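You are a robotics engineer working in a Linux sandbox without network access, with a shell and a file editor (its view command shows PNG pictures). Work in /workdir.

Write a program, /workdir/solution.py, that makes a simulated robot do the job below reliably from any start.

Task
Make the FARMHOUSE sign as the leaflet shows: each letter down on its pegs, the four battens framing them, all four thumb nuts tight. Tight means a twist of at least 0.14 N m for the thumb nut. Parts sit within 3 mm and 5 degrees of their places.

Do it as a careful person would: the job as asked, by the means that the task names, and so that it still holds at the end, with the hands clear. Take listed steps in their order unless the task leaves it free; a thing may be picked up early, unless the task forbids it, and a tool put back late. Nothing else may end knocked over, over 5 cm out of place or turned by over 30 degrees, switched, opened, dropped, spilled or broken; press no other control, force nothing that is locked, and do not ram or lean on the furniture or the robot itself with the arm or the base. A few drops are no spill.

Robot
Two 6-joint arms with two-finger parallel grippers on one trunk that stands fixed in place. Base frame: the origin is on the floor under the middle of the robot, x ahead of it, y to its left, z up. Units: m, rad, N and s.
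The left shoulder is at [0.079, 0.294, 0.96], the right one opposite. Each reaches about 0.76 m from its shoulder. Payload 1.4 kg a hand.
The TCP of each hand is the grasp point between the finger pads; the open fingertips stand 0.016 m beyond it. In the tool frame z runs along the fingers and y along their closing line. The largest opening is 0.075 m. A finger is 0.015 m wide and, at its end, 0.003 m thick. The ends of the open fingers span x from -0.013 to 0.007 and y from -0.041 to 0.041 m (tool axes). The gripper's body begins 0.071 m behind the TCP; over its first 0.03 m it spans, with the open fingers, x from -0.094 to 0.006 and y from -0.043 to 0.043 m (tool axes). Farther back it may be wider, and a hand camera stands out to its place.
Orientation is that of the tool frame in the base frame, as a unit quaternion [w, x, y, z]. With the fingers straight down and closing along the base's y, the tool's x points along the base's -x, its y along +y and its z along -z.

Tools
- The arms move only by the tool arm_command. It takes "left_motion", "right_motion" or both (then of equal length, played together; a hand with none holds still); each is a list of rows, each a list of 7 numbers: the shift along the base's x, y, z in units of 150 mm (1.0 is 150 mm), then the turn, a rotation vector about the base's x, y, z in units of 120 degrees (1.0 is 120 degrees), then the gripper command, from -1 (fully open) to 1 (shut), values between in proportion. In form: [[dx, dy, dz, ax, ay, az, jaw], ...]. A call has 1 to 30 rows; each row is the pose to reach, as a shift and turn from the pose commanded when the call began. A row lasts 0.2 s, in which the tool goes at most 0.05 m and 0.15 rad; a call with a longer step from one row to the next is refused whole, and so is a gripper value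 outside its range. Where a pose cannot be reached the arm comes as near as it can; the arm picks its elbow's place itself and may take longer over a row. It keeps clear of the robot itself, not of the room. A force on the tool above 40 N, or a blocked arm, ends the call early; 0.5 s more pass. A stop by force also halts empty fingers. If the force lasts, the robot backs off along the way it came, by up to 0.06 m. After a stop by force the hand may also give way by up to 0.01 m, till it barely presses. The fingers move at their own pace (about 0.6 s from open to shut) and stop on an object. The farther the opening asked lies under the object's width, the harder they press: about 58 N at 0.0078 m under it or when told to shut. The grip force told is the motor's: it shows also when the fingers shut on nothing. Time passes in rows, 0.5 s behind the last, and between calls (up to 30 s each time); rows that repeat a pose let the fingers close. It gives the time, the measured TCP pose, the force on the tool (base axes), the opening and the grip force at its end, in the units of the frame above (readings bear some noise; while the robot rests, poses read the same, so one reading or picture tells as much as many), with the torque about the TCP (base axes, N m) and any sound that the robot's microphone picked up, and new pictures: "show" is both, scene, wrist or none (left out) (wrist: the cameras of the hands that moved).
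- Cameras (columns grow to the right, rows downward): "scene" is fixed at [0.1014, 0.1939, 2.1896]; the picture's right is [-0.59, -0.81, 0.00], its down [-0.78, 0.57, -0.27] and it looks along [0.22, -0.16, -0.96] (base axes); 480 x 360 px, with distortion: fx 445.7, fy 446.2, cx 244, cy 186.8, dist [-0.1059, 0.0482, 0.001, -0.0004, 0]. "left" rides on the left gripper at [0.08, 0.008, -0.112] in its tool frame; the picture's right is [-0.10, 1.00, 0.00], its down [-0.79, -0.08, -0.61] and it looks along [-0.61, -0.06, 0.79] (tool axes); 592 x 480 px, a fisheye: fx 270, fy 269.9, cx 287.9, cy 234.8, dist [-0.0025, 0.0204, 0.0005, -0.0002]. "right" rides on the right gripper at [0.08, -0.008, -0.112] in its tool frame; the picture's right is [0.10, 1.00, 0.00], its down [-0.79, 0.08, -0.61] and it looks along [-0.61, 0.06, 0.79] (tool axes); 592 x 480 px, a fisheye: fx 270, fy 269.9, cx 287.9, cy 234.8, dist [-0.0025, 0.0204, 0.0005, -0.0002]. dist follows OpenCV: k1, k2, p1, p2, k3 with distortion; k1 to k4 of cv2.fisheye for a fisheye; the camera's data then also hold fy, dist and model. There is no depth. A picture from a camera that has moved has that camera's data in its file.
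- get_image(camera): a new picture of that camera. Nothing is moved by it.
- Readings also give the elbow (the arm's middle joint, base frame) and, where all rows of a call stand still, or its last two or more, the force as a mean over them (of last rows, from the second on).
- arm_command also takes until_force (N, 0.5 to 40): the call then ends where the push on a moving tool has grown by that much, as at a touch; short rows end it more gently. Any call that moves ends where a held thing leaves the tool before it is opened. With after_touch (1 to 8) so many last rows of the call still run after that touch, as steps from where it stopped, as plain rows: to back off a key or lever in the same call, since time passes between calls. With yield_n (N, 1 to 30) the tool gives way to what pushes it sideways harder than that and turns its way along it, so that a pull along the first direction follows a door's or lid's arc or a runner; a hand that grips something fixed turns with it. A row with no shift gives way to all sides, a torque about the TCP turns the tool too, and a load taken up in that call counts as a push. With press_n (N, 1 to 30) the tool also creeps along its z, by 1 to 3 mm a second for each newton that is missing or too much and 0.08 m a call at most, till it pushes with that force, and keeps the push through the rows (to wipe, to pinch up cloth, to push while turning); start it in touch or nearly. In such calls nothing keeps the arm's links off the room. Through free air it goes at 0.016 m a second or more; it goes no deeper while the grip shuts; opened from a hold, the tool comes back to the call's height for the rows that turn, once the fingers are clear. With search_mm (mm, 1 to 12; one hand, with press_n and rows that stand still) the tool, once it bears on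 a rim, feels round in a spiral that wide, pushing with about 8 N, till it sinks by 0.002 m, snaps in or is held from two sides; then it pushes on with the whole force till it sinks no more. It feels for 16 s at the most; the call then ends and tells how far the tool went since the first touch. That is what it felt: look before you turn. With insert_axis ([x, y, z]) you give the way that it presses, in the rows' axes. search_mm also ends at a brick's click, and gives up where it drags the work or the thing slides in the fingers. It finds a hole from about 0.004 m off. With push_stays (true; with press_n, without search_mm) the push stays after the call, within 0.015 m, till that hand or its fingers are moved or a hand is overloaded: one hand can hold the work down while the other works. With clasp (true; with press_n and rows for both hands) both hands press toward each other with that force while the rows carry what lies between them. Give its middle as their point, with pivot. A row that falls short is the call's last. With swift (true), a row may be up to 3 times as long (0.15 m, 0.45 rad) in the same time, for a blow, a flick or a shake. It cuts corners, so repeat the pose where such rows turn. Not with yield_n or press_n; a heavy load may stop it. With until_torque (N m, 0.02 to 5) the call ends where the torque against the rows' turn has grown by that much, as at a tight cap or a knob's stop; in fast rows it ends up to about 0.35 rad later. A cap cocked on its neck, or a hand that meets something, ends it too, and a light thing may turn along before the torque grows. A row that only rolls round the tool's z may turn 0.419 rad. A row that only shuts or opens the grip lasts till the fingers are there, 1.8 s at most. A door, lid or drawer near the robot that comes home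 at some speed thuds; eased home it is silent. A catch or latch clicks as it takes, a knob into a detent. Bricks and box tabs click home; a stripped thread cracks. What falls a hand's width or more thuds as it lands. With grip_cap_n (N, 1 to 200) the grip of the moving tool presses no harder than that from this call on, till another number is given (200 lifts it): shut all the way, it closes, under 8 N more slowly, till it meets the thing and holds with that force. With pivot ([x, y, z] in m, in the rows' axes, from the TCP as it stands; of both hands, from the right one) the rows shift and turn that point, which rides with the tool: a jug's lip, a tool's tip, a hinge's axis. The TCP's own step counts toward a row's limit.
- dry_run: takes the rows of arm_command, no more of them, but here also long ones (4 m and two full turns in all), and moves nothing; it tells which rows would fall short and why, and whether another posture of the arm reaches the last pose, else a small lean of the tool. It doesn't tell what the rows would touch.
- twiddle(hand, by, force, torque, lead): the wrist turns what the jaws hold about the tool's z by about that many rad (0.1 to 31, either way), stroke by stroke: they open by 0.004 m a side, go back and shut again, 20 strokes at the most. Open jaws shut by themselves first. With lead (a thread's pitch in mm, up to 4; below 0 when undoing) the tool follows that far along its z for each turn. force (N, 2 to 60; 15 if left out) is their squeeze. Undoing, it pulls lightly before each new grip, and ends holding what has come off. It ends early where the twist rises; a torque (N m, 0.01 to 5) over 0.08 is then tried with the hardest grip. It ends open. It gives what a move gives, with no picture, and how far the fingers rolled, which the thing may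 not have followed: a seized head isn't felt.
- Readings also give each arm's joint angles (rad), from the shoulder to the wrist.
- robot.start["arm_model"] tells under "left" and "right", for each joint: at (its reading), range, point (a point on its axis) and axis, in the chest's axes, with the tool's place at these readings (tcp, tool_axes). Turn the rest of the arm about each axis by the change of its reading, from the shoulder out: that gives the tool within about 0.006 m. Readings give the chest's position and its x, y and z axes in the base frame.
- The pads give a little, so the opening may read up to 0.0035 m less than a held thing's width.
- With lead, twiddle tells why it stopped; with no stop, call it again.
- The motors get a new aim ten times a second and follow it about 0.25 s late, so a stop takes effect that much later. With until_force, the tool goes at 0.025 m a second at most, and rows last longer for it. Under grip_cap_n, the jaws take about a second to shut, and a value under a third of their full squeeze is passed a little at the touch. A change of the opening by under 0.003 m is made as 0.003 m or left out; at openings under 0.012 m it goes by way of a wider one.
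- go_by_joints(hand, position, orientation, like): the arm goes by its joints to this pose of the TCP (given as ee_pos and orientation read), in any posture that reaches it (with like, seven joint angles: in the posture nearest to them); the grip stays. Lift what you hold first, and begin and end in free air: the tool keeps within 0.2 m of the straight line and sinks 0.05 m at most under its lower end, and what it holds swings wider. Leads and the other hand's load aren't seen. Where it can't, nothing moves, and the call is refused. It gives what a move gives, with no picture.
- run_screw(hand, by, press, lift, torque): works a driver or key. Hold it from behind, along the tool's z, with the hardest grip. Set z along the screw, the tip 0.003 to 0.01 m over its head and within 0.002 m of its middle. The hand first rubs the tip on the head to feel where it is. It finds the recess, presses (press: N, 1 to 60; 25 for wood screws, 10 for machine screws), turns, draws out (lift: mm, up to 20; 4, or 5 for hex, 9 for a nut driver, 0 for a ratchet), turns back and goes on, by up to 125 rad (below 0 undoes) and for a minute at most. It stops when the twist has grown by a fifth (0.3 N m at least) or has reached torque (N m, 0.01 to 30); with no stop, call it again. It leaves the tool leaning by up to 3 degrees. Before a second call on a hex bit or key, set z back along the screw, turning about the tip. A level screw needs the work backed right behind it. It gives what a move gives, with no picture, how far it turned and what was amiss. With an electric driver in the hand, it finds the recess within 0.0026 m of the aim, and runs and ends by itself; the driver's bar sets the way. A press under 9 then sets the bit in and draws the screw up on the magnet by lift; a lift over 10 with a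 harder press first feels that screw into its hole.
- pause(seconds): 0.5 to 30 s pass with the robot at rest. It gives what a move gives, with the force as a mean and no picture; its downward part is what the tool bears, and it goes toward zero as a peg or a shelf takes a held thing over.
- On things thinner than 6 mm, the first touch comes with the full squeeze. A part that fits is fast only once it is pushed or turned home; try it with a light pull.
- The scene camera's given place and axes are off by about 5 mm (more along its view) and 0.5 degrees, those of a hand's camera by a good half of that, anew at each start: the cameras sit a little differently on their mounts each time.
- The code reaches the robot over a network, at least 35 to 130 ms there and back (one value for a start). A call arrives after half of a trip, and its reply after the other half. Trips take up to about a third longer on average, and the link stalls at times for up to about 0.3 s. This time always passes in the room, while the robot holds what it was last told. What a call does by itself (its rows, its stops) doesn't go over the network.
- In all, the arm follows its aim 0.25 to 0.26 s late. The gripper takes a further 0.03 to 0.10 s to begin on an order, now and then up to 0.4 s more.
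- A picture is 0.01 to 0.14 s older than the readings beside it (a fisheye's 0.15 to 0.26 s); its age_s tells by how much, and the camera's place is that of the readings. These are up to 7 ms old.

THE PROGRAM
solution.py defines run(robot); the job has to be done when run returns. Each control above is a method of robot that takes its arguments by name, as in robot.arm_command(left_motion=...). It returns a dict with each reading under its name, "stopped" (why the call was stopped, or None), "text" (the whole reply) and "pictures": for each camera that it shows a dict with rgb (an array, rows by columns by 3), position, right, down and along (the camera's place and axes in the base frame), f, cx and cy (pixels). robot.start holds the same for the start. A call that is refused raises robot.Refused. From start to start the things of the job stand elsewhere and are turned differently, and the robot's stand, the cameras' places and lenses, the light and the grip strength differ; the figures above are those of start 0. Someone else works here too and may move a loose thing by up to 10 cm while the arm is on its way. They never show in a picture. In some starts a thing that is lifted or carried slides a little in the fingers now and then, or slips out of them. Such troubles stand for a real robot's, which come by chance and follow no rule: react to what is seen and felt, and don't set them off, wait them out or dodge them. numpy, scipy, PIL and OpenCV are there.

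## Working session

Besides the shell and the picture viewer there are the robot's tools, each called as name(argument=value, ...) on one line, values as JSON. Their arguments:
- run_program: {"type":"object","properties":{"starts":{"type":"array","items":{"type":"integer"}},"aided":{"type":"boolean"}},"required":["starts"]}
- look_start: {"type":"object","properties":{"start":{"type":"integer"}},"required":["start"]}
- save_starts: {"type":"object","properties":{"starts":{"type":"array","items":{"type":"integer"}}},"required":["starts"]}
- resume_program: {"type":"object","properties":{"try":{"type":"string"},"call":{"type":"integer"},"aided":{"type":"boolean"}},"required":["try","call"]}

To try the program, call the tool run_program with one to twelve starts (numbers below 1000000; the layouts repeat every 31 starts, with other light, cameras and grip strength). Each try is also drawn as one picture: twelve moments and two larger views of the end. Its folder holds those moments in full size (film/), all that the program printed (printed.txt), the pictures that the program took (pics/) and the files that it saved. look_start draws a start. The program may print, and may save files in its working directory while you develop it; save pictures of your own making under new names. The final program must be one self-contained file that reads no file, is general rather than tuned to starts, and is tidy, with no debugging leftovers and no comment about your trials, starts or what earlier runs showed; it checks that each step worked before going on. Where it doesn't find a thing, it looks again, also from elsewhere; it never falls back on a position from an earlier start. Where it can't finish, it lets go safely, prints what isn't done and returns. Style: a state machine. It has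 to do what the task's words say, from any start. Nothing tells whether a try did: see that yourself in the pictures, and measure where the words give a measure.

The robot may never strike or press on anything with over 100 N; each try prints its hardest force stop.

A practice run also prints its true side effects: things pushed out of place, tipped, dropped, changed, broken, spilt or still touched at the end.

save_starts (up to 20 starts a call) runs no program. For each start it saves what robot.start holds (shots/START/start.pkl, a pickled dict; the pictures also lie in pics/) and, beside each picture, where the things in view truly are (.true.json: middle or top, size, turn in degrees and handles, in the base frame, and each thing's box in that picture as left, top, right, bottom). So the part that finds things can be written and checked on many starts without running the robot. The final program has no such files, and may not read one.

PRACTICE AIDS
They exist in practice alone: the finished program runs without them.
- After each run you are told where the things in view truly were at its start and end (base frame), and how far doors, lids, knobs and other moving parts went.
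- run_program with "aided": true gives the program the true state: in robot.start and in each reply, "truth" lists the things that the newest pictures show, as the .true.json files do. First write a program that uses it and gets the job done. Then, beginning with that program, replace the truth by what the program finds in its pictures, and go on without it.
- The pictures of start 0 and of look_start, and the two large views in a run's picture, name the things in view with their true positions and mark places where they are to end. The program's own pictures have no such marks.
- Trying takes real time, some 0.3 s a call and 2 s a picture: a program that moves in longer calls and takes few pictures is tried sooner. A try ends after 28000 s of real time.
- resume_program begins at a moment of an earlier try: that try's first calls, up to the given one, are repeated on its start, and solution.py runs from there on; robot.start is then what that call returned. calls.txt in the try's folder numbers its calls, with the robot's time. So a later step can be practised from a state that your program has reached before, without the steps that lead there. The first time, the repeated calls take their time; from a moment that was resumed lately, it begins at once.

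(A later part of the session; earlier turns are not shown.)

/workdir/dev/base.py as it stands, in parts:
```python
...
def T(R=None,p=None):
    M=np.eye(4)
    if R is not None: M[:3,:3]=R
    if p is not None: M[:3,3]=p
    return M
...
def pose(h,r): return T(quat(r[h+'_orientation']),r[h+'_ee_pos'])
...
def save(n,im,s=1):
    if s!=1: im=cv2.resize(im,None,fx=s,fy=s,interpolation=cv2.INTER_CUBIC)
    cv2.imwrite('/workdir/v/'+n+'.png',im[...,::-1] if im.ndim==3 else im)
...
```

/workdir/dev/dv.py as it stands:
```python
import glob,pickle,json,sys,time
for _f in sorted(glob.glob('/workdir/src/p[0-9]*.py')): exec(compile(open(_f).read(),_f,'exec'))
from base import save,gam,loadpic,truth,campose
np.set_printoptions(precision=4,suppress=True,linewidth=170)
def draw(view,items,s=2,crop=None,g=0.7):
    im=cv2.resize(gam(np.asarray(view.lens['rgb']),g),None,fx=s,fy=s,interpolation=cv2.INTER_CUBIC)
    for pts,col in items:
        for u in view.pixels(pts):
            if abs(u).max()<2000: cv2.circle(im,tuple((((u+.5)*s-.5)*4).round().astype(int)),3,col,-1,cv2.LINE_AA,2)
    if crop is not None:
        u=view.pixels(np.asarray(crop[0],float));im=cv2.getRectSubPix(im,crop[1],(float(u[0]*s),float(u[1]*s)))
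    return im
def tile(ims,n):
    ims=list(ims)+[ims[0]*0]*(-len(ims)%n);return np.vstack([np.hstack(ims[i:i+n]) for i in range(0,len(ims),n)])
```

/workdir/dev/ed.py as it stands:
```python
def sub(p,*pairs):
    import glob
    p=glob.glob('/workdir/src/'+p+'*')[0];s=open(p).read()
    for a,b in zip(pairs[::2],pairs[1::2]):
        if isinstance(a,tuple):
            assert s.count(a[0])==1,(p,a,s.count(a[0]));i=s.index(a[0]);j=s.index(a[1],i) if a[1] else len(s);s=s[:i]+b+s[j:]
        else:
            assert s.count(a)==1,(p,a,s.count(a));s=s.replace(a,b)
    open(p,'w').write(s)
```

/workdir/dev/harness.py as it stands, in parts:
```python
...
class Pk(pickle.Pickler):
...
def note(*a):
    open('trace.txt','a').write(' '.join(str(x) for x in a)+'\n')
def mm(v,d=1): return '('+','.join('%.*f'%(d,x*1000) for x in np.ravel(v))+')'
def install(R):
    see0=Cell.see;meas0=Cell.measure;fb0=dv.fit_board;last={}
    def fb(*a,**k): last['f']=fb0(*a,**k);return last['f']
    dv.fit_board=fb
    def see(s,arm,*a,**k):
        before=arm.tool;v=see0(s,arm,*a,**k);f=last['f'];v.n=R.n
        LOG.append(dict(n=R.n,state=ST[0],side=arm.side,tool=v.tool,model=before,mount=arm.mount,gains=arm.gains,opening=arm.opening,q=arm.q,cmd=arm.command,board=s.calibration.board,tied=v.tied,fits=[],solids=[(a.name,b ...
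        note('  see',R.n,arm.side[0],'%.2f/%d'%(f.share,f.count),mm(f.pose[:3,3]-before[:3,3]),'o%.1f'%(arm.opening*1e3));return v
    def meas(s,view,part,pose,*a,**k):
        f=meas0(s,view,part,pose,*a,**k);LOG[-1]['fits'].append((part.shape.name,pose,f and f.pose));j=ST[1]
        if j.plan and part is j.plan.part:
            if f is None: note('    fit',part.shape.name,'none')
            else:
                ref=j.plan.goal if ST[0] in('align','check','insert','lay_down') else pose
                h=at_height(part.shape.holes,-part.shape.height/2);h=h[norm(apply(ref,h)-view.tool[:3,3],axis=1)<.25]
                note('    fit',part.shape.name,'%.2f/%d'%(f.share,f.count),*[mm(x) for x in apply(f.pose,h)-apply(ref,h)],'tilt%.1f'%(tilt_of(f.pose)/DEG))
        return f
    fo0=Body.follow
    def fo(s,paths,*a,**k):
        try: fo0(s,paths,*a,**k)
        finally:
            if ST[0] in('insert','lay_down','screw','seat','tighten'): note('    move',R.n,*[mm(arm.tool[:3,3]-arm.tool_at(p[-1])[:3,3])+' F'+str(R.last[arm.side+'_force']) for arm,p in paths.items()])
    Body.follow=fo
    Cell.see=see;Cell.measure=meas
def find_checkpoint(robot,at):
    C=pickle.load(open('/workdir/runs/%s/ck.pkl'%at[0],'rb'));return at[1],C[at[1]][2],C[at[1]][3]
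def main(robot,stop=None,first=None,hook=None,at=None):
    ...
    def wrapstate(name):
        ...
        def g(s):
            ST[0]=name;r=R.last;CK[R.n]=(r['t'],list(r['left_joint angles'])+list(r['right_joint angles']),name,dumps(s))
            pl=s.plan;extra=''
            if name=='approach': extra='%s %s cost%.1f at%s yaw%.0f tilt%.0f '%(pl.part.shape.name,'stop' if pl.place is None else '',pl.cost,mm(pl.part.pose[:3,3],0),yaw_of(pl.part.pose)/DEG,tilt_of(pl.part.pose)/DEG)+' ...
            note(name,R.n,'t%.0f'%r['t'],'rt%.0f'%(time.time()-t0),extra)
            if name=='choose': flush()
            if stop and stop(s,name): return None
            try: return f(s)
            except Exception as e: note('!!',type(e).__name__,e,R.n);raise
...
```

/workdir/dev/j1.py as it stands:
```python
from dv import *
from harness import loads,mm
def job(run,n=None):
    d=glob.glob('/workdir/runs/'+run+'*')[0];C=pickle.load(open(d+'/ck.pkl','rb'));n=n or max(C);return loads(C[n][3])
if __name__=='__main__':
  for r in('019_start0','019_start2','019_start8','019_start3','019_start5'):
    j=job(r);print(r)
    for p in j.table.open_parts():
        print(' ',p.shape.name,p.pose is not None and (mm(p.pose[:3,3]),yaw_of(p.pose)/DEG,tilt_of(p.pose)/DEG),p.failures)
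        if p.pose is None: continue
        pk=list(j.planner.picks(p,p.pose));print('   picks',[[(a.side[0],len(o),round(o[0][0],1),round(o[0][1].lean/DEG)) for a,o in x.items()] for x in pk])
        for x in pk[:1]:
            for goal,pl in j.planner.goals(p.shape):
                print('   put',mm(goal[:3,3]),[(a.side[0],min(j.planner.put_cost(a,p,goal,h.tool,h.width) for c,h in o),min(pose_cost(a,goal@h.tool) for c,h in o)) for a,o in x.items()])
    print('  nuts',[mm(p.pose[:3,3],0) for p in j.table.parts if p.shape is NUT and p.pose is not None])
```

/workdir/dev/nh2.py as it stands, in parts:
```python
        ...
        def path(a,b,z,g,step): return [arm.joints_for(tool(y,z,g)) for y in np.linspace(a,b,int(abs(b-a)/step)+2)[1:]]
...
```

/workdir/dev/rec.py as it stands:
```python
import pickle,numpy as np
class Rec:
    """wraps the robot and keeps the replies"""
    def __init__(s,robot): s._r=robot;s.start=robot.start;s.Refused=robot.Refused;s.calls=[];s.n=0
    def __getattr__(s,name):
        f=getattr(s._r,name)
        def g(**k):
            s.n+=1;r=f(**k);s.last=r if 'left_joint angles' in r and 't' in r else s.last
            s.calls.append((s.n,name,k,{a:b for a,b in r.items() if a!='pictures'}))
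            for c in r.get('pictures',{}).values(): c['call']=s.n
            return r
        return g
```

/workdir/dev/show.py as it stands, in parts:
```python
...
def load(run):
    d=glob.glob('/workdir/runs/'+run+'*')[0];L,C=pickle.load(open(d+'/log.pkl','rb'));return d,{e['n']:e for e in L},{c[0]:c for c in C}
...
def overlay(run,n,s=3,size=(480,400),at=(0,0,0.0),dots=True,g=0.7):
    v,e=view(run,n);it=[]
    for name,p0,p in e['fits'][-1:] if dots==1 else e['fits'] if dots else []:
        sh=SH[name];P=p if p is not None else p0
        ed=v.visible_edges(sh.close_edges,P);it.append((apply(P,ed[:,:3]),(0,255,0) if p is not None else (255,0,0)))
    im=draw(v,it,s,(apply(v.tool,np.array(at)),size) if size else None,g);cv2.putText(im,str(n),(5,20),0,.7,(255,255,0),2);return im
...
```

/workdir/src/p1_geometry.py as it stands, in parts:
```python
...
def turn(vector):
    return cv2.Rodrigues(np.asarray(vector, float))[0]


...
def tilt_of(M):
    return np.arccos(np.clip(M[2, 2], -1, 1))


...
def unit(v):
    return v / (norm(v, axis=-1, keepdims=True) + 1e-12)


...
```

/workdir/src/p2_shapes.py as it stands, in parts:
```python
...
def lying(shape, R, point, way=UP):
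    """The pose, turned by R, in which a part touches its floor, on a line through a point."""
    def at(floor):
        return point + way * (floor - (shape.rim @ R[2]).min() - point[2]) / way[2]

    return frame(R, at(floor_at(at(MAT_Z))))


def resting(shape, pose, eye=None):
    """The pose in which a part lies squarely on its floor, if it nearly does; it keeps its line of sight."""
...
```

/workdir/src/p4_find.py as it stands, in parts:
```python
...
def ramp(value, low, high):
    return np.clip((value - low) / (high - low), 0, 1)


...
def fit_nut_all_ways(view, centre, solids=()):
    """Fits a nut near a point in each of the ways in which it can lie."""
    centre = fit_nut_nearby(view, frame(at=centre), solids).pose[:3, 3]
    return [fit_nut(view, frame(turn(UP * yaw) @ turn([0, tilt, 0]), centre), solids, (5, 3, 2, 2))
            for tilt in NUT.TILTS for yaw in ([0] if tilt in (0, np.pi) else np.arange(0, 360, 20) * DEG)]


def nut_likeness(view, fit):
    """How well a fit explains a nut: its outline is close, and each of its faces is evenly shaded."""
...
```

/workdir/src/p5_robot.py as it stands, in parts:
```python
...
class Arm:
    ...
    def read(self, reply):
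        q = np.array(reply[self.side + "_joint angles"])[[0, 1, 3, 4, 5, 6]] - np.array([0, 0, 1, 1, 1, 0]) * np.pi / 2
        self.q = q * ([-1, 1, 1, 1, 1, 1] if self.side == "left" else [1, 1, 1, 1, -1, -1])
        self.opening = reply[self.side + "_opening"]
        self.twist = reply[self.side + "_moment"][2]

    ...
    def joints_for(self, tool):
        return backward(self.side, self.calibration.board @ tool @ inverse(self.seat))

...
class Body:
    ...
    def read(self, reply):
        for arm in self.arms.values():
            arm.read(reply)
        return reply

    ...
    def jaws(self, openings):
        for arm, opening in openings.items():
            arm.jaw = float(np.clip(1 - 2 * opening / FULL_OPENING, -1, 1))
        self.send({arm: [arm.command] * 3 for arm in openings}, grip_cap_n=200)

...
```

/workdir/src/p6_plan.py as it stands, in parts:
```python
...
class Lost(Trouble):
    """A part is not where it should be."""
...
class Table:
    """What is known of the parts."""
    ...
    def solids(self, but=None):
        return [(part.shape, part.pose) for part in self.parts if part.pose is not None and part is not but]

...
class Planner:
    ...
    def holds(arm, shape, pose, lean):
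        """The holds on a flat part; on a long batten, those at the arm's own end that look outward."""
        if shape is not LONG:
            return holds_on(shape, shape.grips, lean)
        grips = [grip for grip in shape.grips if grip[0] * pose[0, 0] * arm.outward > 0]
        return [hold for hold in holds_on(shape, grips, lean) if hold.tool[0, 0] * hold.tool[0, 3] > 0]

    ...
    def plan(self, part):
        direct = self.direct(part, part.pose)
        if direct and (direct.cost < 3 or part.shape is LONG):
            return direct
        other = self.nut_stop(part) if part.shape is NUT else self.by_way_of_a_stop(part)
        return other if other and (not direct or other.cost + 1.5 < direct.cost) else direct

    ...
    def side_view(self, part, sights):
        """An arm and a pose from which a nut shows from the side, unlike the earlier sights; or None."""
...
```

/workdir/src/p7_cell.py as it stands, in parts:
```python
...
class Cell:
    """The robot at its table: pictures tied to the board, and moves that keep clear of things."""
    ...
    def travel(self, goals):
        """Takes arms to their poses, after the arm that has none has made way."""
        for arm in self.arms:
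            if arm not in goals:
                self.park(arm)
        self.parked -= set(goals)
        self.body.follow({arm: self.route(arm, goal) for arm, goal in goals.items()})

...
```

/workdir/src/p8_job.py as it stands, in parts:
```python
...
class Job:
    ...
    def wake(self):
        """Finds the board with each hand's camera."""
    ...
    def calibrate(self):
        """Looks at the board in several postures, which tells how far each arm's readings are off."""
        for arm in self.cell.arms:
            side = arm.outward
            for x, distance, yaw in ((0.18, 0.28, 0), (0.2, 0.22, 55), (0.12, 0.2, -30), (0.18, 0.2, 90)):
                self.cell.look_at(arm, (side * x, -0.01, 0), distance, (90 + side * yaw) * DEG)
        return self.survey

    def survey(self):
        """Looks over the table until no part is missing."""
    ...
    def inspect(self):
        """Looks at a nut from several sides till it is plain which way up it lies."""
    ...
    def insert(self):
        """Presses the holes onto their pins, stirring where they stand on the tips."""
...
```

```bash
cd /workdir/dev; cat > x12.py <<'E'
from ed import sub
sub('p8',
('    def inspect(self):','    def vet(self):'),'''    def inspect(self):
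        """Looks at a nut from several sides till it is plain which way up it lies."""
        part, sights, total, clearest = self.plan.part, [], 0, None
        for _ in range(4):
            arm, tool = self.planner.side_view(part, sights) or (None, None)
            if arm is None:
                break
            self.cell.travel({arm: tool})
            self.body.jaws({arm: STROKE_OPENING})
            view = self.cell.see(arm)
            sights.append(unit(view.eye - part.pose[:3, 3]))
            fits = fit_nut_all_ways(view, part.pose[:3, 3], self.table.solids(but=part))
            closeness = max(fit.closeness for fit in fits)
            if closeness > 0.5:
                total = total + ramp(closeness, 0.5, 0.75) ** 2 * np.array([nut_likeness(view, fit) for fit in fits])
                clearest = fits if not clearest or closeness > max(fit.closeness for fit in clearest) else clearest
                axes = np.array([fit.pose[:3, 2] for fit in clearest])
                if total.max() > total[axes @ axes[total.argmax()] < np.cos(45 * DEG)].max() + 0.15:
                    break
            elif not clearest and len(sights) > 1:
                break
        if sights and not clearest:
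            raise Lost(part)
        if clearest:
            part.pose = resting(NUT, clearest[total.argmax()].pose)
        part.inspected = True
        return self.choose

''')
E
python3 x12.py; cat > nh4.py <<'E'
from dv import *
from harness import note,mm,ST
import dv
def logways():
    f0=dv.fit_nut_all_ways
    def f(view,c,solids=()):
        fits=f0(view,c,solids)
        if ST[0]=='inspect':
            cl=np.array([nut_likeness(view,x) for x in fits]);cl-=cl.max()
            note('    ways a%.0f'%(np.arccos(unit(view.eye-c)[2])/DEG),mm(c,0),'c%.2f'%max(x.closeness for x in fits),'%.2f'%cl[0],*['%.2f@%d'%(cl[1+18*i:19+18*i].max(),20*cl[1+18*i:19+18*i].argmax()) for i in range(3)],'%.2f'%cl[-1])
        return fits
    dv.fit_nut_all_ways=f
def hook(job,R):
    logways()
    job.wake();job.calibrate();job.survey()
    def op(s): return [p for p in s.parts if p.shape is NUT and not(p.inspected and tilt_of(p.pose)<.3) and p.failures<5]
    Table.open_parts=op
    def tighten(s): return None
    Job.tighten=tighten
    job.run(job.choose)
E
python3 - <<'E'
s=open('/workdir/dev/harness.py').read()
s=s.replace("""for a,h in pl.holds.items())
            note""","""for a,h in pl.holds.items())+(' to%s tilt%.0f'%(mm(pl.goal[:3,3],0),tilt_of(pl.goal)/DEG) if pl.place is None else '')
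            note""")
s=s.replace("""    Cell.see=see;Cell.measure=meas""","""    Cell.see=see;Cell.measure=meas
    import nh4;nh4.logways()""")
open('/workdir/dev/harness.py','w').write(s)
s=open('/workdir/dev/nh4.py').read().replace("    logways()\n    job","    job")
open('/workdir/dev/nh4.py','w').write(s)
E
cat > ../solution.py <<'E'
import sys; sys.path.insert(0,'/workdir/dev')
import harness,nh4
def run(robot):
    harness.main(robot,hook=nh4.hook)
E
cat > pl2.py <<'E'
from j1 import *
for r,pos,t,y in(('025_start2',(-377,203),180,0),('025_start14',(-464,144),180,0),('025_start25',(-288,204),180,0),('025_start25',(448,198),180,0),('025_start17',(-471,108),122,120)):
    j=job(r);p=min([p for p in j.table.parts if p.shape is NUT],key=lambda p:norm(p.pose[:2,3]/MM-pos) if p.pose is not None else 999)
    p.pose=lying(NUT,turn(UP*y*DEG)@turn([0,t*DEG,0]),np.r_[np.array(pos)*MM,0]);print(r,pos)
    for i in range(5):
        t0=time.time();pl=j.planner.plan(p)
        if not pl: print('  none');break
        (a,h),=pl.holds.items();T=p.pose@h.coming;G=pl.goal@h.tool
        print('  ',a.side,'cost%.1f'%pl.cost,'pick pitch%.0f'%(np.arccos(-T[2,2])/DEG),'put pitch%.0f'%(np.arccos(-G[2,2])/DEG),mm(pl.goal[:3,3],0),'tilt%.0f'%(tilt_of(pl.goal)/DEG),'%.1fs'%(time.time()-t0),(a.joints_for(T)/DEG).round(),(a.joints_for(G)/DEG).round())
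        if pl.place is not None: break
        p.pose=resting(NUT,pl.goal)
E
time python3 pl2.py
```

```text
025_start2 (-377, 203)
   left cost11.5 pick pitch47 put pitch33 (-372,-55,2) tilt100 1.9s [  8.  58.  -9. -82. -35. -41.] [-19.  55.   2. -30.  21. -35.]
   left cost4.7 pick pitch47 put pitch29 (-372,-55,0) tilt14 3.1s [ 17.  24.  53. -92. -45. -70.] [-18.  51.   7. -35.  19. -38.]
   left cost0.0 pick pitch10 put pitch10 (-290,-57,27) tilt0 0.0s [ -5.  26.  38. -65. -10. -85.] [-15.  24.  33. -63.   7.  50.]
025_start14 (-464, 144)
   left cost11.4 pick pitch47 put pitch33 (-372,-55,2) tilt100 2.5s [  5.  58. -11. -66.  43.  62.] [ -3.  62. -12. -20.  15. -22.]
   left cost4.0 pick pitch47 put pitch29 (-372,-55,0) tilt14 3.2s [  22.   22.   64. -120.  -34.  -41.] [ -3.  58.  -6. -25.  13. -24.]
   left cost0.0 pick pitch10 put pitch10 (-290,-57,27) tilt0 0.0s [  6.  28.  36. -72.  -5. -36.] [ -5.  24.  35. -65.   6.  41.]
025_start25 (-288, 204)
   left cost12.0 pick pitch47 put pitch33 (-372,-55,2) tilt100 1.3s [  5.  61. -14. -93. -13. -13.] [ 34.  58.  -5. -33. -27.  53.]
   left cost1.7 pick pitch47 put pitch29 (-372,-55,0) tilt14 3.5s [  0.  39.  23. -60.  47.  93.] [ 33.  55.  -1. -37. -25.  55.]
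   left cost0.0 pick pitch10 put pitch10 (-290,-57,27) tilt0 0.0s [ 18.  36.  20. -59.   9.  74.] [  4.  30.  23. -61.   6.  33.]
025_start25 (448, 198)
   right cost10.4 pick pitch47 put pitch33 (372,-55,2) tilt100 1.2s [-10.  66. -24. -89.  -2.  -2.] [-26.  57.  -3. -37.  29. -58.]
   right cost1.7 pick pitch47 put pitch29 (372,-55,0) tilt14 3.3s [  8.  43.  16. -52. -46. -99.] [-24.  54.   0. -40.  26. -61.]
   right cost0.0 pick pitch10 put pitch10 (290,-57,27) tilt0 0.0s [ -5.  38.  17. -54.  10.  97.] [  7.  33.  17. -59.   5.  30.]
025_start17 (-471, 108)
   left cost9.9 pick pitch24 put pitch46 (-372,-55,2) tilt100 1.8s [ 12.  61. -24. -60.   6.  15.] [ 19.  34.  33. -77. -45. -76.]
   left cost5.9 pick pitch33 put pitch43 (-372,-55,0) tilt14 3.1s [ -9.  69. -28. -13.  19. -33.] [ 18.  34.  32. -76. -42. -75.]
   left cost0.0 pick pitch10 put pitch10 (-290,-57,27) tilt0 0.0s [  2.  36.  20. -60.  -9. -63.] [ -7.  32.  19. -59.   6.  41.]
real	0m25.598s
user	0m25.643s
sys	0m0.075s
```

run_program(starts=[2,14,17,25])

```text
start 2: the program ran to its end; ended at 345 s after 183 calls; force stops 0; side effects: none; picture: runs/026_start2/film.png
truly, at the start (base frame, m): short batten middle [0.402, 0.307, 0.747], turned 138.0 degrees; tin f letter middle [0.288, 0.349, 0.746], turned -155.0 degrees; tin a letter middle [0.253, 0.142, 0.746], turned 24.0 degrees; long batten middle [0.575, -0.039, 0.747], turned -93.0 degrees; tin r letter middle [0.292, 0.249, 0.746], turned -87.0 degrees; tin h letter middle [0.263, 0.02, 0.746], turned -25.0 degrees; short batten middle [0.336, -0.51, 0.747], turned 46.0 degrees; tin o letter middle [0.266, -0.253, 0.746], turned -69.0 degrees; tin u letter middle [0.292, -0.415, 0.746], turned -93.0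 degrees; long batten middle [0.524, -0.073, 0.747], turned -90.0 degrees; tin s letter middle [0.292, -0.166, 0.746], turned -86.0 degrees; tin e letter middle [0.444, -0.449, 0.746], turned 58.0 degrees; tin m letter middle [0.292, -0.083, 0.746], turned -92.0 degrees; thumb nut middle [0.752, 0.183, 0.739], turned -154.0 degrees; thumb nut middle [0.669, -0.432, 0.739], turned 63.0 degrees; thumb nut middle [0.621, 0.293, 0.739], turned -105.0 degrees
truly, at the end (base frame, m): short batten middle [0.402, 0.307, 0.747], turned 138.0 degrees; tin f letter middle [0.288, 0.349, 0.746], turned -155.0 degrees; tin a letter middle [0.253, 0.142, 0.746], turned 24.0 degrees; long batten middle [0.575, -0.039, 0.747], turned -93.0 degrees; tin r letter middle [0.292, 0.249, 0.746], turned -87.0 degrees; tin h letter middle [0.263, 0.02, 0.746], turned -26.0 degrees; short batten middle [0.336, -0.51, 0.747], turned 46.0 degrees; tin o letter middle [0.266, -0.253, 0.746], turned -69.0 degrees; tin u letter middle [0.292, -0.415, 0.746], turned -93.0 degrees; long batten middle [0.524, -0.073, 0.747], turned -90.0 degrees; tin s letter middle [0.292, -0.166, 0.746], turned -86.0 degrees; tin e letter middle [0.444, -0.449, 0.746], turned 58.0 degrees; tin m letter middle [0.292, -0.083, 0.746], turned -92.0 degrees; thumb nut middle [0.752, 0.183, 0.739], turned -154.0 degrees; thumb nut middle [0.669, -0.432, 0.739], turned 63.0 degrees; thumb nut middle [0.343, 0.302, 0.747], turned 152.0 degrees
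/workdir/src/p4_find.py:161: RuntimeWarning: divide by zero encountered in log
  score = cv2.matchTemplate(np.log(sample(view.level, view.pixels(points))),
/workdir/src/p4_find.py:161: RuntimeWarning: invalid value encountered in log
  score = cv2.matchTemplate(np.log(sample(view.level, view.pixels(points))),

start 14: the program ran to its end; ended at 216 s after 115 calls; force stops 0; side effects: none; picture: runs/026_start14/film.png
truly, at the start (base frame, m): short batten middle [0.481, 0.377, 0.747], turned -66.0 degrees; tin f letter middle [0.384, 0.388, 0.746], turned 70.0 degrees; tin a letter middle [0.31, 0.309, 0.746], turned -1.0 degrees; long batten middle [0.572, 0.026, 0.747], turned 91.0 degrees; tin r letter middle [0.286, 0.393, 0.746], turned -116.0 degrees; tin h letter middle [0.292, 0.05, 0.746], turned -85.0 degrees; short batten middle [0.35, -0.483, 0.739], turned -172.0 degrees; tin o letter middle [0.243, -0.189, 0.744], turned 172.0 degrees; tin u letter middle [0.299, -0.354, 0.746], turned -120.0 degrees; long batten middle [0.524, -0.023, 0.747], turned -90.0 degrees; tin s letter middle [0.292, -0.116, 0.746], turned -86.0 degrees; tin e letter middle [0.292, -0.282, 0.746], turned -88.0 degrees; tin m letter middle [0.292, -0.033, 0.746], turned -92.0 degrees; thumb nut middle [0.644, 0.332, 0.739], turned 177.0 degrees; thumb nut middle [0.488, -0.392, 0.747], turned -70.0 degrees; thumb nut middle [0.561, 0.432, 0.739], turned -171.0 degrees
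truly, at the end (base frame, m): short batten middle [0.481, 0.377, 0.747], turned -66.0 degrees; tin f letter middle [0.384, 0.388, 0.746], turned 70.0 degrees; tin a letter middle [0.31, 0.309, 0.746], turned -1.0 degrees; long batten middle [0.572, 0.026, 0.747], turned 91.0 degrees; tin r letter middle [0.286, 0.393, 0.746], turned -116.0 degrees; tin h letter middle [0.292, 0.05, 0.746], turned -85.0 degrees; short batten middle [0.35, -0.483, 0.739], turned -172.0 degrees; tin o letter middle [0.243, -0.189, 0.744], turned 172.0 degrees; tin u letter middle [0.299, -0.354, 0.746], turned -120.0 degrees; long batten middle [0.524, -0.023, 0.747], turned -90.0 degrees; tin s letter middle [0.292, -0.116, 0.746], turned -86.0 degrees; tin e letter middle [0.292, -0.282, 0.746], turned -88.0 degrees; tin m letter middle [0.292, -0.033, 0.746], turned -92.0 degrees; thumb nut middle [0.644, 0.332, 0.739], turned 177.0 degrees; thumb nut middle [0.488, -0.392, 0.747], turned -70.0 degrees; thumb nut middle [0.363, 0.335, 0.747], turned 12.0 degrees
/workdir/src/p4_find.py:161: RuntimeWarning: divide by zero encountered in log
  score = cv2.matchTemplate(np.log(sample(view.level, view.pixels(points))),
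/workdir/src/p4_find.py:161: RuntimeWarning: invalid value encountered in log
  score = cv2.matchTemplate(np.log(sample(view.level, view.pixels(points))),

start 17: the program ran to its end; ended at 288 s after 144 calls; force stops 0; side effects: none; picture: runs/026_start17/film.png
truly, at the start (base frame, m): short batten middle [0.467, 0.315, 0.747], turned 0.0 degrees; tin f letter middle [0.342, 0.133, 0.746], turned -88.0 degrees; tin a letter middle [0.475, 0.413, 0.742], turned 64.0 degrees; long batten middle [0.624, -0.043, 0.747], turned -90.0 degrees; tin r letter middle [0.333, 0.358, 0.746], turned 101.0 degrees; tin h letter middle [0.342, 0.05, 0.746], turned -85.0 degrees; short batten middle [0.607, -0.441, 0.747], turned 51.0 degrees; tin o letter middle [0.343, -0.102, 0.746], turned 179.0 degrees; tin u letter middle [0.322, -0.351, 0.746], turned -2.0 degrees; long batten middle [0.574, -0.023, 0.747], turned -90.0 degrees; tin s letter middle [0.355, -0.436, 0.746], turned 17.0 degrees; tin e letter middle [0.342, -0.282, 0.746], turned -88.0 degrees; tin m letter middle [0.326, -0.023, 0.746], turned -9.0 degrees; thumb nut middle [0.637, 0.313, 0.747], turned -135.0 degrees; thumb nut middle [0.73, -0.284, 0.739], turned -39.0 degrees; thumb nut middle [0.575, 0.438, 0.741], turned 157.0 degrees
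truly, at the end (base frame, m): short batten middle [0.467, 0.315, 0.747], turned 0.0 degrees; tin f letter middle [0.342, 0.133, 0.746], turned -88.0 degrees; tin a letter middle [0.475, 0.413, 0.742], turned 64.0 degrees; long batten middle [0.624, -0.043, 0.747], turned -90.0 degrees; tin r letter middle [0.333, 0.358, 0.746], turned 101.0 degrees; tin h letter middle [0.342, 0.05, 0.746], turned -85.0 degrees; short batten middle [0.607, -0.441, 0.747], turned 51.0 degrees; tin o letter middle [0.343, -0.102, 0.746], turned 179.0 degrees; long batten middle [0.574, -0.023, 0.747], turned -90.0 degrees; tin s letter middle [0.355, -0.436, 0.746], turned 17.0 degrees; tin e letter middle [0.342, -0.282, 0.746], turned -88.0 degrees; tin m letter middle [0.326, -0.023, 0.746], turned -9.0 degrees; thumb nut middle [0.637, 0.313, 0.747], turned -135.0 degrees; thumb nut middle [0.73, -0.284, 0.739], turned -39.0 degrees; thumb nut middle [0.409, 0.342, 0.747], turned -170.0 degrees; leaflet middle [0.806, -0.005, 0.863], turned -103.0 degrees

start 25: the program ran to its end; ended at 339 s after 194 calls; force stops 0; side effects: none; picture: runs/026_start25/film.png
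truly, at the start (base frame, m): short batten middle [0.647, 0.406, 0.746], turned -116.0 degrees; tin f letter middle [0.312, 0.373, 0.746], turned 115.0 degrees; tin a letter middle [0.33, 0.245, 0.746], turned -176.0 degrees; long batten middle [0.637, -0.019, 0.747], turned -95.0 degrees; tin r letter middle [0.496, 0.418, 0.746], turned 85.0 degrees; tin h letter middle [0.342, 0.1, 0.746], turned -85.0 degrees; short batten middle [0.56, -0.371, 0.747], turned 82.0 degrees; tin o letter middle [0.303, -0.141, 0.746], turned -8.0 degrees; tin u letter middle [0.325, -0.39, 0.746], turned -23.0 degrees; long batten middle [0.574, 0.027, 0.747], turned -90.0 degrees; tin s letter middle [0.342, -0.066, 0.746], turned -86.0 degrees; tin e letter middle [0.342, -0.232, 0.746], turned -88.0 degrees; tin m letter middle [0.342, 0.017, 0.746], turned -92.0 degrees; thumb nut middle [0.674, 0.304, 0.739], turned -80.0 degrees; thumb nut middle [0.689, -0.347, 0.739], turned 86.0 degrees; thumb nut middle [0.302, 0.442, 0.747], turned 54.0 degrees
truly, at the end (base frame, m): short batten middle [0.648, 0.405, 0.746], turned -116.0 degrees; tin f letter middle [0.312, 0.373, 0.746], turned 115.0 degrees; tin a letter middle [0.33, 0.245, 0.746], turned -176.0 degrees; long batten middle [0.626, -0.029, 0.748], turned -89.0 degrees; tin r letter middle [0.496, 0.418, 0.746], turned 85.0 degrees; tin h letter middle [0.342, 0.1, 0.746], turned -85.0 degrees; short batten middle [0.56, -0.371, 0.747], turned 82.0 degrees; tin o letter middle [0.303, -0.141, 0.746], turned -8.0 degrees; tin u letter middle [0.325, -0.39, 0.746], turned -23.0 degrees; long batten middle [0.574, 0.027, 0.747], turned -90.0 degrees; tin s letter middle [0.342, -0.066, 0.746], turned -86.0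 degrees; tin e letter middle [0.342, -0.232, 0.746], turned -88.0 degrees; tin m letter middle [0.342, 0.017, 0.746], turned -92.0 degrees; thumb nut middle [0.412, 0.392, 0.747], turned -43.0 degrees; thumb nut middle [0.689, -0.347, 0.739], turned 86.0 degrees; thumb nut middle [0.303, 0.442, 0.747], turned 54.0 degrees
/workdir/src/p4_find.py:161: RuntimeWarning: invalid value encountered in log
  score = cv2.matchTemplate(np.log(sample(view.level, view.pixels(points))),
```

```bash
cd /workdir; for d in runs/026*; do echo "== $d"; grep -vE "^  see|^vet|^choose " $d/trace.txt | cut -c1-150 | awk 'NR>3' | tr -s ' ' | paste -sd'|' | sed 's/|inspect/\ninspect/g; s/|approach/\napproach/g' | sed -E 's/ rt[0-9]+//g'; done
```

```text
== runs/026_start14
choose_nut 50 t106 
inspect 50 t106 | ways a59 (359,71,-1) c0.87 0.00 -0.38@160 -0.38@320 -0.43@340 -0.41|choose_nut 54 t117 
inspect 54 t117 | ways a59 (427,112,-1) c0.75 0.00 -0.28@320 -0.23@340 -0.37@60 -0.35|choose_nut 57 t122 
inspect 57 t122 | ways a63 (-366,224,-9) c0.85 0.00 -0.17@100 -0.31@280 -0.27@280 -0.16|choose_nut 61 t134 
inspect 61 t134 | ways a64 (-465,144,-9) c0.78 -0.15 -0.18@100 -0.25@260 -0.20@260 0.00|choose_nut 64 t139 
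approach 68 t139 thumb nut stop cost11.4 at(-465,143,-9) yaw-180 tilt180 left w21 o37 p47 l0 to(-372,-55,2) tilt100| fit thumb nut 0.98/57 (-3.6,3.2,0.4) tilt179.7| fit thumb nut 0.93/53 (0.5,0.4,0.4) tilt179.7|grip 74 t153 |carry 77 t158 | fit thumb nut 0.86/25 (-0.2,-0.0,-0.0) tilt178.7|lay_down 80 t165 | fit thumb nut 0.66/19 (3.8,-0.2,8.6) tilt100.1| move 82 (2.3,1.5,-0.7) F[-7.4, -0.3, 3.2]| fit thumb nut 0.00/0 (2.3,1.6,5.3) tilt100.3| move 84 (0.9,1.1,2.1) F[2.8, -2.9, 6.7]|release 84 t169 |check 87 t173 |choose_nut 87 t173 
inspect 87 t173 | ways a64 (-372,-55,1) c0.82 -0.34 -0.17@180 0.00@240 -0.29@200 -0.28|choose_nut 90 t180 
approach 94 t180 thumb nut stop cost3.5 at(-369,-57,1) yaw150 tilt90 left w21 o37 p47 l-14 to(-372,-55,0) tilt14| fit thumb nut 1.00/60 (0.5,-0.5,-0.5) tilt90.0| fit thumb nut 0.82/49 (-0.2,0.4,-0.1) tilt89.9|grip 100 t192 |carry 103 t197 | fit thumb nut 0.82/28 (-0.4,1.0,2.0) tilt89.9|lay_down 105 t202 | fit thumb nut 0.74/25 (3.4,0.4,7.8) tilt13.8| move 107 (1.8,-0.4,0.5) F[1.7, -1.4, 2.8]| fit thumb nut 0.79/27 (1.7,-0.6,6.1) tilt13.5| move 109 (1.6,-0.5,5.2) F[1.8, -2.0, 7.1]|release 109 t205 |check 112 t210 |choose_nut 112 t210 
inspect 112 t210 | ways a63 (-372,-55,-1) c0.85 0.00 -0.24@40 -0.34@260 -0.36@200 -0.20|end 115 board [ 0.4189 -0.0279 0.747 -1.5643]
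== runs/026_start17
choose_nut 51 t105 
inspect 51 t105 | ways a66 (-346,168,-1) c0.87 0.00 -0.23@100 -0.38@0 -0.37@300 -0.28|choose_nut 54 t112 
inspect 54 t112 | ways a60 (412,2,-1) c0.82 0.00 -0.17@20 -0.18@220 -0.27@220 -0.26|choose_nut 58 t123 
inspect 58 t123 | ways a65 (-471,107,-6) c0.77 -0.32 -0.14@180 -0.20@300 0.00@340 -0.32| ways a66 (-471,107,-6) c0.78 -0.30 0.00@160 -0.17@260 -0.05@0 -0.28| ways a71 (-471,107,-6) c0.66 -0.77 -0.45@160 -0.57@0 0.00@340 -0.72|choose_nut 69 t151 
approach 73 t151 thumb nut stop cost8.2 at(-472,107,-6) yaw172 tilt122 left w21 o37 p36 l-0 to(-372,-55,1) tilt54| fit thumb nut 1.00/54 (1.8,0.3,-0.3) tilt121.9| fit thumb nut 0.98/51 (-2.5,1.4,1.4) tilt121.9|grip 80 t167 |carry 83 t172 | fit thumb nut 1.00/23 (0.3,-0.1,-1.1) tilt120.7|lay_down 85 t177 | fit thumb nut 0.95/21 (-0.7,1.3,10.9) tilt53.9| move 87 (-2.7,2.4,1.5) F[-5.4, -2.4, 3.8]| fit thumb nut 0.95/21 (-3.6,3.3,7.3) tilt54.6| move 89 (0.4,0.7,0.1) F[-0.8, 1.0, 5.6]|release 89 t180 |check 92 t185 |choose_nut 92 t185 
inspect 92 t185 | ways a65 (-372,-55,1) c0.46 -0.08 0.00@40 -0.05@60 -0.02@240 -0.17| ways a66 (-372,-55,1) c0.75 -0.16 0.00@340 -0.02@280 -0.10@40 -0.13| ways a50 (-372,-55,1) c0.76 -0.06 0.00@60 -0.01@240 -0.06@240 -0.13| ways a25 (-372,-55,1) c0.67 -0.12 -0.03@140 0.00@340 -0.00@80 -0.20|choose_nut 107 t220 
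approach 111 t220 thumb nut stop cost0.2 at(-377,-57,1) yaw-25 tilt54 left w21 o37 p24 l0 to(-372,-55,-1) tilt0| fit thumb nut 0.85/51 (5.0,0.1,1.6) tilt53.5| fit thumb nut 0.83/50 (2.2,-2.3,1.3) tilt53.0|grip 120 t244 |carry 123 t249 | fit thumb nut 0.95/36 (-2.0,0.5,2.4) tilt50.7|lay_down 125 t253 | fit thumb nut 0.92/35 (1.8,-1.7,5.9) tilt0.4| move 127 (-0.0,0.0,-0.5) F[-8.2, -3.0, 2.4]| fit thumb nut 0.97/37 (-0.3,-0.4,5.3) tilt0.3| move 129 (-1.1,-0.5,3.9) F[-5.7, -0.6, 6.8]|release 129 t256 |check 132 t261 |choose_nut 132 t261 
inspect 132 t261 | ways a64 (-372,-55,-1) c0.59 0.00 -0.05@40 -0.10@220 -0.10@220 -0.07| ways a64 (-372,-55,-1) c0.77 0.00 -0.22@140 -0.31@300 -0.27@300 -0.17|choose_nut 140 t277 
inspect 140 t277 | ways a59 (256,255,-9) c0.86 0.00 -0.25@120 -0.29@320 -0.32@300 -0.36|end 144 board [ 0.4671 -0.0433 0.7481 -1.5872]
== runs/026_start2
choose_nut 49 t102 
inspect 49 t102 | ways a60 (258,-157,-1) c0.61 0.00 -0.04@340 -0.06@180 -0.08@180 -0.06| ways a65 (258,-157,-1) c0.75 0.00 -0.27@160 -0.39@340 -0.33@320 -0.24|choose_nut 58 t124 
inspect 58 t124 | ways a63 (-376,204,-9) c0.75 -0.18 -0.23@100 -0.21@280 -0.22@280 0.00|choose_nut 62 t135 
approach 66 t135 thumb nut stop cost11.5 at(-376,201,-9) yaw180 tilt180 left w21 o37 p47 l-0 to(-372,-55,2) tilt100| fit thumb nut 1.00/58 (-0.8,-1.5,-1.0) tilt179.9| fit thumb nut 1.00/56 (-0.8,1.0,-1.0) tilt179.8|grip 72 t147 |carry 75 t152 | fit thumb nut 0.70/19 (-0.2,1.1,-1.6) tilt179.8|lay_down 78 t159 | fit thumb nut 0.66/19 (-0.4,-0.7,4.4) tilt99.4| move 80 (0.7,-1.0,-0.9) F[6.3, -3.9, -3.2]| fit thumb nut 0.69/20 (0.8,-1.1,3.9) tilt99.7| move 82 (-0.5,-1.4,0.5) F[-0.7, 0.6, 5.5]|release 82 t162 |check 85 t167 |choose_nut 85 t167 
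inspect 85 t167 | ways a63 (-372,-55,1) c0.80 -0.31 -0.07@140 0.00@220 -0.10@280 -0.28| ways a64 (-372,-55,1) c0.60 -0.22 -0.20@220 0.00@200 -0.14@40 -0.19| ways a36 (-372,-55,1) c0.67 -0.22 -0.07@240 0.00@200 -0.11@320 -0.28|choose_nut 95 t190 
approach 99 t190 thumb nut stop cost2.8 at(-372,-63,1) yaw-61 tilt90 left w21 o37 p47 l-0 to(-372,-55,0) tilt14| fit thumb nut 0.93/56 (0.6,1.2,-0.5) tilt89.9| fit thumb nut 0.77/46 (0.9,0.7,-0.8) tilt89.7|grip 105 t204 |!! Trouble the move ended early: stopped in row 5 (left hand): the held thing left the tool; the commanded pose is now the measured one 108|PRINT grip: the move ended early: stopped in row 5 (left hand): the held thing left the tool; the commanded pose is now the measured one|recover 108 t209 |let_go 108 t209 |seek 113 t215 |choose_nut 115 t220 
inspect 115 t220 | ways a61 (349,246,-9) c0.85 0.00 -0.15@100 -0.20@280 -0.28@280 -0.17| ways a68 (349,246,-9) c0.83 0.00 -0.33@20 -0.32@220 -0.19@220 -0.20|choose_nut 123 t238 
inspect 123 t238 | ways a63 (-379,-62,-1) c0.79 -0.18 -0.22@20 -0.29@200 -0.26@200 0.00|choose_nut 128 t250 
approach 132 t250 thumb nut stop cost11.5 at(-378,-61,-1) yaw180 tilt180 left w21 o37 p47 l0 to(-372,-55,2) tilt100| fit thumb nut 0.74/43 (-4.3,0.8,-0.9) tilt179.7| fit thumb nut 0.78/45 (-2.7,1.4,-0.3) tilt179.8|grip 139 t268 |carry 142 t272 | fit thumb nut 0.86/24 (1.0,-0.3,1.2) tilt177.9|lay_down 145 t280 | fit thumb nut 0.69/20 (-1.3,-2.7,11.0) tilt99.7| move 147 (-1.3,-2.9,4.9) F[-8.9, 4.9, 6.3]| fit thumb nut 0.62/18 (-1.3,-3.0,11.9) tilt99.6| move 149 (-1.4,-1.9,11.8) F[-7.1, 3.9, 11.1]|release 149 t284 |check 152 t288 |choose_nut 152 t288 
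inspect 152 t288 | ways a64 (-372,-55,1) c0.84 -0.32 -0.11@140 0.00@220 -0.16@280 -0.32| ways a65 (-372,-55,1) c0.65 -0.36 -0.25@320 0.00@200 -0.20@300 -0.20|choose_nut 159 t304 
approach 163 t304 thumb nut stop cost4.4 at(-372,-61,1) yaw117 tilt90 left w21 o37 p47 l-14 to(-372,-55,0) tilt14| fit thumb nut 1.00/60 (-0.7,-0.8,0.2) tilt90.0| fit thumb nut 0.78/47 (0.5,0.4,-0.1) tilt90.0|grip 170 t321 |!! Trouble the move ended early: stopped in row 5 (left hand): the held thing left the tool; the commanded pose is now the measured one 173|PRINT grip: the move ended early: stopped in row 5 (left hand): the held thing left the tool; the commanded pose is now the measured one|recover 173 t327 |let_go 173 t327 |seek 178 t333 |choose_nut 180 t337 
inspect 180 t337 | ways a66 (-272,321,-9) c0.85 0.00 -0.22@40 -0.36@240 -0.27@240 -0.25|end 183 board [ 0.416 -0.0797 0.7499 -1.5593]
== runs/026_start25
choose_nut 49 t100 
inspect 49 t100 | ways a62 (-289,205,-9) c0.83 -0.24 -0.29@100 -0.21@280 -0.23@280 0.00|choose_nut 52 t106 
approach 56 t106 thumb nut stop cost13.2 at(-287,207,-9) yaw-180 tilt180 left w21 o37 p47 l0 to(-372,-55,2) tilt100| fit thumb nut 1.00/56 (0.0,1.2,-0.3) tilt179.8| fit thumb nut 0.98/54 (-0.2,-1.3,0.3) tilt179.8|grip 62 t117 |carry 65 t122 | fit thumb nut 0.81/26 (0.3,1.6,-0.2) tilt179.7|lay_down 68 t129 | fit thumb nut 0.00/0 (2.0,0.2,8.3) tilt100.1| move 70 (-0.6,0.7,-0.3) F[-7.1, -6.2, 3.1]| fit thumb nut 0.65/20 (-1.4,0.8,4.8) tilt100.4| move 72 (-0.7,-1.2,-1.4) F[0.0, 1.1, 4.7]|release 72 t132 |check 75 t136 |choose_nut 75 t136 
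inspect 75 t136 | ways a63 (-372,-55,1) c0.82 -0.23 -0.08@280 0.00@180 -0.14@120 -0.26| ways a65 (-372,-55,1) c0.73 -0.11 0.00@280 -0.00@0 -0.09@320 -0.09| ways a58 (-372,-55,1) c0.66 -0.15 -0.17@20 0.00@0 -0.13@100 -0.23| ways a61 (-372,-55,1) c0.55 -0.35 -0.13@100 0.00@180 -0.16@160 -0.17|choose_nut 90 t168 
approach 94 t168 thumb nut stop cost1.7 at(-374,-49,1) yaw89 tilt90 left w21 o37 p47 l-0 to(-372,-55,0) tilt14| fit thumb nut 0.97/58 (-0.6,1.0,1.0) tilt90.1| fit thumb nut 0.80/48 (-0.7,-0.7,-0.2) tilt90.2|grip 101 t184 |carry 104 t188 | fit thumb nut 0.90/26 (-0.1,0.1,0.7) tilt88.3|lay_down 106 t193 | fit thumb nut 0.97/28 (-2.3,0.1,7.6) tilt13.8| move 108 (-2.4,2.0,-1.2) F[-6.3, -2.5, 1.8]| fit thumb nut 1.00/30 (-3.1,1.8,4.1) tilt14.1| move 110 (0.5,-0.3,-0.3) F[-0.6, 2.3, 6.4]|release 110 t196 |check 113 t200 |choose_nut 113 t200 
inspect 113 t200 | ways a62 (-372,-55,-1) c0.84 0.00 -0.19@40 -0.30@220 -0.36@220 -0.13| ways a63 (-372,-55,-1) c0.79 0.00 -0.20@120 -0.23@300 -0.27@300 -0.17|choose_nut 121 t217 
inspect 121 t217 | ways a61 (-424,-165,-1) c0.70 0.00 -0.13@40 -0.16@40 -0.21@220 -0.09| ways a63 (-424,-165,-1) c0.75 0.00 -0.20@180 -0.28@60 -0.27@0 -0.14|choose_nut 129 t236 
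inspect 129 t236 | ways a60 (365,222,-9) c0.86 0.00 -0.29@120 -0.34@300 -0.33@300 -0.38|choose_nut 133 t248 
inspect 133 t248 | ways a61 (447,203,-9) c0.82 -0.19 -0.23@100 -0.18@280 -0.25@280 0.00|choose_nut 136 t254 
approach 140 t254 thumb nut stop cost10.5 at(448,201,-9) yaw-180 tilt180 right w21 o37 p47 l-0 to(372,-55,2) tilt100| fit thumb nut 0.97/56 (0.0,-0.8,-0.3) tilt179.9| fit thumb nut 0.95/55 (0.5,2.8,-0.3) tilt179.6|grip 146 t264 |carry 149 t269 | fit thumb nut 0.79/23 (0.2,1.0,-0.2) tilt179.7|lay_down 152 t276 | fit thumb nut 0.62/18 (-1.2,0.6,7.4) tilt100.3| move 154 (-0.2,-0.9,-0.4) F[-5.6, 6.1, 2.4]| fit thumb nut 0.66/19 (0.0,-1.7,4.2) tilt100.0| move 156 (2.0,2.1,-3.5) F[-4.9, 2.4, 2.8]|release 156 t279 |check 159 t283 |choose_nut 159 t283 
inspect 159 t283 | ways a61 (372,-55,1) c0.78 -0.34 -0.10@260 0.00@180 -0.14@120 -0.32| ways a67 (372,-55,1) c0.68 -0.24 -0.08@300 0.00@180 -0.07@280 -0.05|choose_nut 167 t298 
approach 171 t298 thumb nut stop cost1.7 at(379,-53,1) yaw-89 tilt90 right w21 o37 p47 l-0 to(372,-55,0) tilt14| fit thumb nut 0.92/55 (1.2,0.6,0.3) tilt90.0| fit thumb nut 0.82/49 (-0.6,-0.4,0.2) tilt90.1|grip 178 t314 |carry 181 t319 | fit thumb nut 1.00/36 (0.1,-0.0,-0.2) tilt89.0|lay_down 183 t324 | fit thumb nut 0.97/35 (-0.7,-0.4,6.9) tilt13.9| move 185 (1.5,-1.2,-0.7) F[-7.5, 4.2, 1.7]| fit thumb nut 1.00/36 (2.1,-0.5,5.5) tilt13.6| move 187 (0.9,-1.0,0.6) F[2.6, -5.2, 6.6]|release 187 t327 |check 190 t331 |choose_nut 190 t331 
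inspect 190 t331 | ways a60 (372,-55,-1) c0.77 0.00 -0.16@40 -0.19@220 -0.24@220 -0.27|end 194 board [ 0.4708 0.0268 0.7489 -1.5409]
```

```bash
cd /workdir/dev; python3 - <<'E'
from show import *
d,L,C=load('026_start2')
for n in list(range(99,111))+list(range(166,175)):
    c=C[n];r=c[-1] if isinstance(c[-1],dict) else None
    print(n,c[1],r and (r.get('left_opening'),r.get('left_grasp_force'),r.get('left_force'),np.round(r.get('left_ee_pos'),4)))
E
python3 show.py s=3 size=\(520,480\) cols=3 at=\(0,0,0.02\) g=.6 026_start2 102 104 115 166 168 180
```

```text
Traceback (most recent call last):
  File "<stdin>", line 5, in <module>
TypeError: unsupported operand type(s) for *: 'NoneType' and 'float'
Traceback (most recent call last):
  File "/workdir/dev/show.py", line 22, in <module>
    else: ims.append(overlay(run,int(a),s,size,at,dots,g))
                     ~~~~~~~^^^^^^^^^^^^^^^^^^^^^^^^^^^^^
  File "/workdir/dev/show.py", line 12, in overlay
    v,e=view(run,n);it=[]
        ~~~~^^^^^^^
  File "/workdir/dev/show.py", line 9, in view
    d,L,F=cache[run];e=L[n];c=loadpic(F[n]);v=View(c,e['tool'],e['mount'],e['opening'],np.ones(3) if e['gains'] is None else e['gains']);return v,e
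                       ~^^^
KeyError: 166
```

```bash
cd /workdir/dev; cat rec.py; cat > cl.py <<'E'
from show import *
d,L,C=load(sys.argv[1])
for n in range(int(sys.argv[2]),int(sys.argv[3])+1):
    c=C[n];r=[x for x in c if isinstance(x,dict) and 't' in x];r=r[-1] if r else {}
    print(n,c[1],*['%s o%.1f g%.0f F%s z%.1f|'%(s[0],r[s+'_opening']*1e3,r[s+'_grasp_force'],r[s+'_force'],r[s+'_ee_pos'][2]*1e3) for s in SIDES if s+'_opening' in r],(r.get('stopped') or '')[:60])
E
python3 cl.py 026_start2 99 110;python3 cl.py 026_start2 164 175
```

```text
import pickle,numpy as np
class Rec:
    """wraps the robot and keeps the replies"""
    def __init__(s,robot): s._r=robot;s.start=robot.start;s.Refused=robot.Refused;s.calls=[];s.n=0
    def __getattr__(s,name):
        f=getattr(s._r,name)
        def g(**k):
            s.n+=1;r=f(**k);s.last=r if 'left_joint angles' in r and 't' in r else s.last
            s.calls.append((s.n,name,k,{a:b for a,b in r.items() if a!='pictures'}))
            for c in r.get('pictures',{}).values(): c['call']=s.n
            return r
        return g
99 dry_run 
100 arm_command l o37.5 g0 F[0.8, 0.2, 3.7] z790.5| r o36.9 g0 F[1.1, -1.1, -1.3] z945.9| 
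101 arm_command l o37.5 g0 F[0.5, -0.4, 3.3] z790.5| r o36.9 g0 F[0.7, -0.9, -1.9] z945.9| 
102 get_image 
103 arm_command l o37.5 g0 F[0.7, 2.5, 3.1] z775.5| r o36.9 g0 F[0.0, -1.4, -2.2] z946.0| 
104 get_image 
105 arm_command l o37.5 g0 F[0.9, 2.3, 3.6] z755.7| r o36.9 g0 F[1.0, -0.5, -0.4] z946.1| 
106 arm_command l o37.5 g0 F[-3.5, -0.5, 6.5] z752.6| r o36.9 g0 F[1.2, -0.1, -1.2] z946.2| 
107 arm_command l o20.4 g57 F[-2.2, -0.4, 4.8] z752.7| r o36.9 g0 F[1.4, -1.0, -1.0] z946.3| 
108 arm_command l o0.0 g40 F[-0.7, 0.6, -0.1] z778.2| r o36.9 g0 F[-0.2, -0.5, 0.0] z946.4| stopped in row 5 (left hand): the held thing left the tool; 
109 arm_command l o0.0 g40 F[-1.2, -1.7, -0.7] z778.2| r o36.9 g0 F[-0.3, 0.1, -0.2] z946.4| 
110 arm_command l o9.9 g0 F[0.6, 0.2, -0.5] z778.3| r o36.9 g0 F[0.5, -0.2, -0.4] z946.4| 
164 arm_command l o37.5 g0 F[0.6, 0.0, 3.7] z827.0| r o36.9 g0 F[3.2, -0.5, 0.0] z935.6| 
165 arm_command l o37.5 g0 F[0.9, -0.1, 3.5] z793.8| r o36.9 g0 F[3.8, -0.4, -0.3] z935.6| 
166 arm_command l o37.5 g0 F[1.1, -1.4, 3.3] z793.8| r o36.9 g0 F[2.8, -0.2, -0.4] z935.6| 
167 get_image 
168 arm_command l o37.5 g0 F[-0.7, 2.3, 3.1] z779.3| r o36.9 g0 F[3.1, -1.0, -0.3] z935.8| 
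169 get_image 
170 arm_command l o37.5 g0 F[0.7, 2.6, 3.9] z759.0| r o36.9 g0 F[2.1, -0.4, 0.6] z935.8| 
171 arm_command l o37.2 g0 F[0.4, 2.8, 6.8] z755.9| r o36.9 g0 F[2.7, -0.5, -0.1] z935.8| 
172 arm_command l o21.9 g57 F[-0.9, 1.3, 6.7] z754.6| r o36.9 g0 F[2.1, -0.9, -0.4] z935.9| 
173 arm_command l o0.0 g40 F[-0.4, 0.3, 0.0] z778.9| r o36.9 g0 F[-0.1, 0.5, 0.3] z935.7| stopped in row 5 (left hand): the held thing left the tool; 
174 arm_command l o0.0 g41 F[-2.2, -0.9, 0.3] z778.9| r o36.9 g0 F[0.7, 0.6, 0.1] z935.7| 
175 arm_command l o9.9 g0 F[-0.1, 0.2, 0.4] z779.0| r o36.9 g0 F[-0.6, -0.4, 0.3] z935.7| 
```

```bash
cd /workdir/dev; python3 - <<'E'
from show import *
ims=[overlay(r,n,3,(400,420),(0,0,.02),1,.6) for r,n in (('026_start2',102),('026_start2',104),('026_start2',167),('026_start2',169),('026_start25',100),('026_start25',105),('026_start14',99),('026_start14',104))]
save('o',tile(ims,4))
E
python3 cl.py 026_start25 100 105; python3 cl.py 026_start14 99 104
```

```text
100 get_image 
101 arm_command l o36.9 g0 F[0.5, -1.9, 3.5] z757.0| r o75.0 g0 F[2.7, -0.3, -0.6] z945.8| 
102 arm_command l o36.9 g0 F[-5.5, 0.1, 6.1] z754.7| r o75.0 g0 F[1.9, -0.1, -0.9] z945.8| 
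103 arm_command l o20.5 g52 F[-7.2, 0.6, 7.8] z754.6| r o75.0 g0 F[2.2, -0.3, -0.2] z945.8| 
104 arm_command l o20.5 g52 F[0.0, 0.0, -4.7] z777.9| r o75.0 g0 F[2.0, -1.3, -0.6] z945.9| 
105 get_image 
99 get_image 
100 arm_command l o36.7 g0 F[-3.3, -1.2, 3.5] z762.4| r o37.0 g0 F[1.4, -0.5, -1.4] z949.1| 
101 arm_command l o36.6 g0 F[-3.7, -1.4, 6.5] z760.0| r o37.0 g0 F[1.1, -1.6, -1.9] z949.2| 
102 arm_command l o20.4 g57 F[-2.8, -1.3, 5.3] z758.6| r o37.0 g0 F[2.2, -0.7, -1.3] z949.3| 
103 arm_command l o20.4 g57 F[0.9, -0.9, -5.2] z783.0| r o37.0 g0 F[1.4, -0.8, -0.8] z949.4| 
104 get_image 
```

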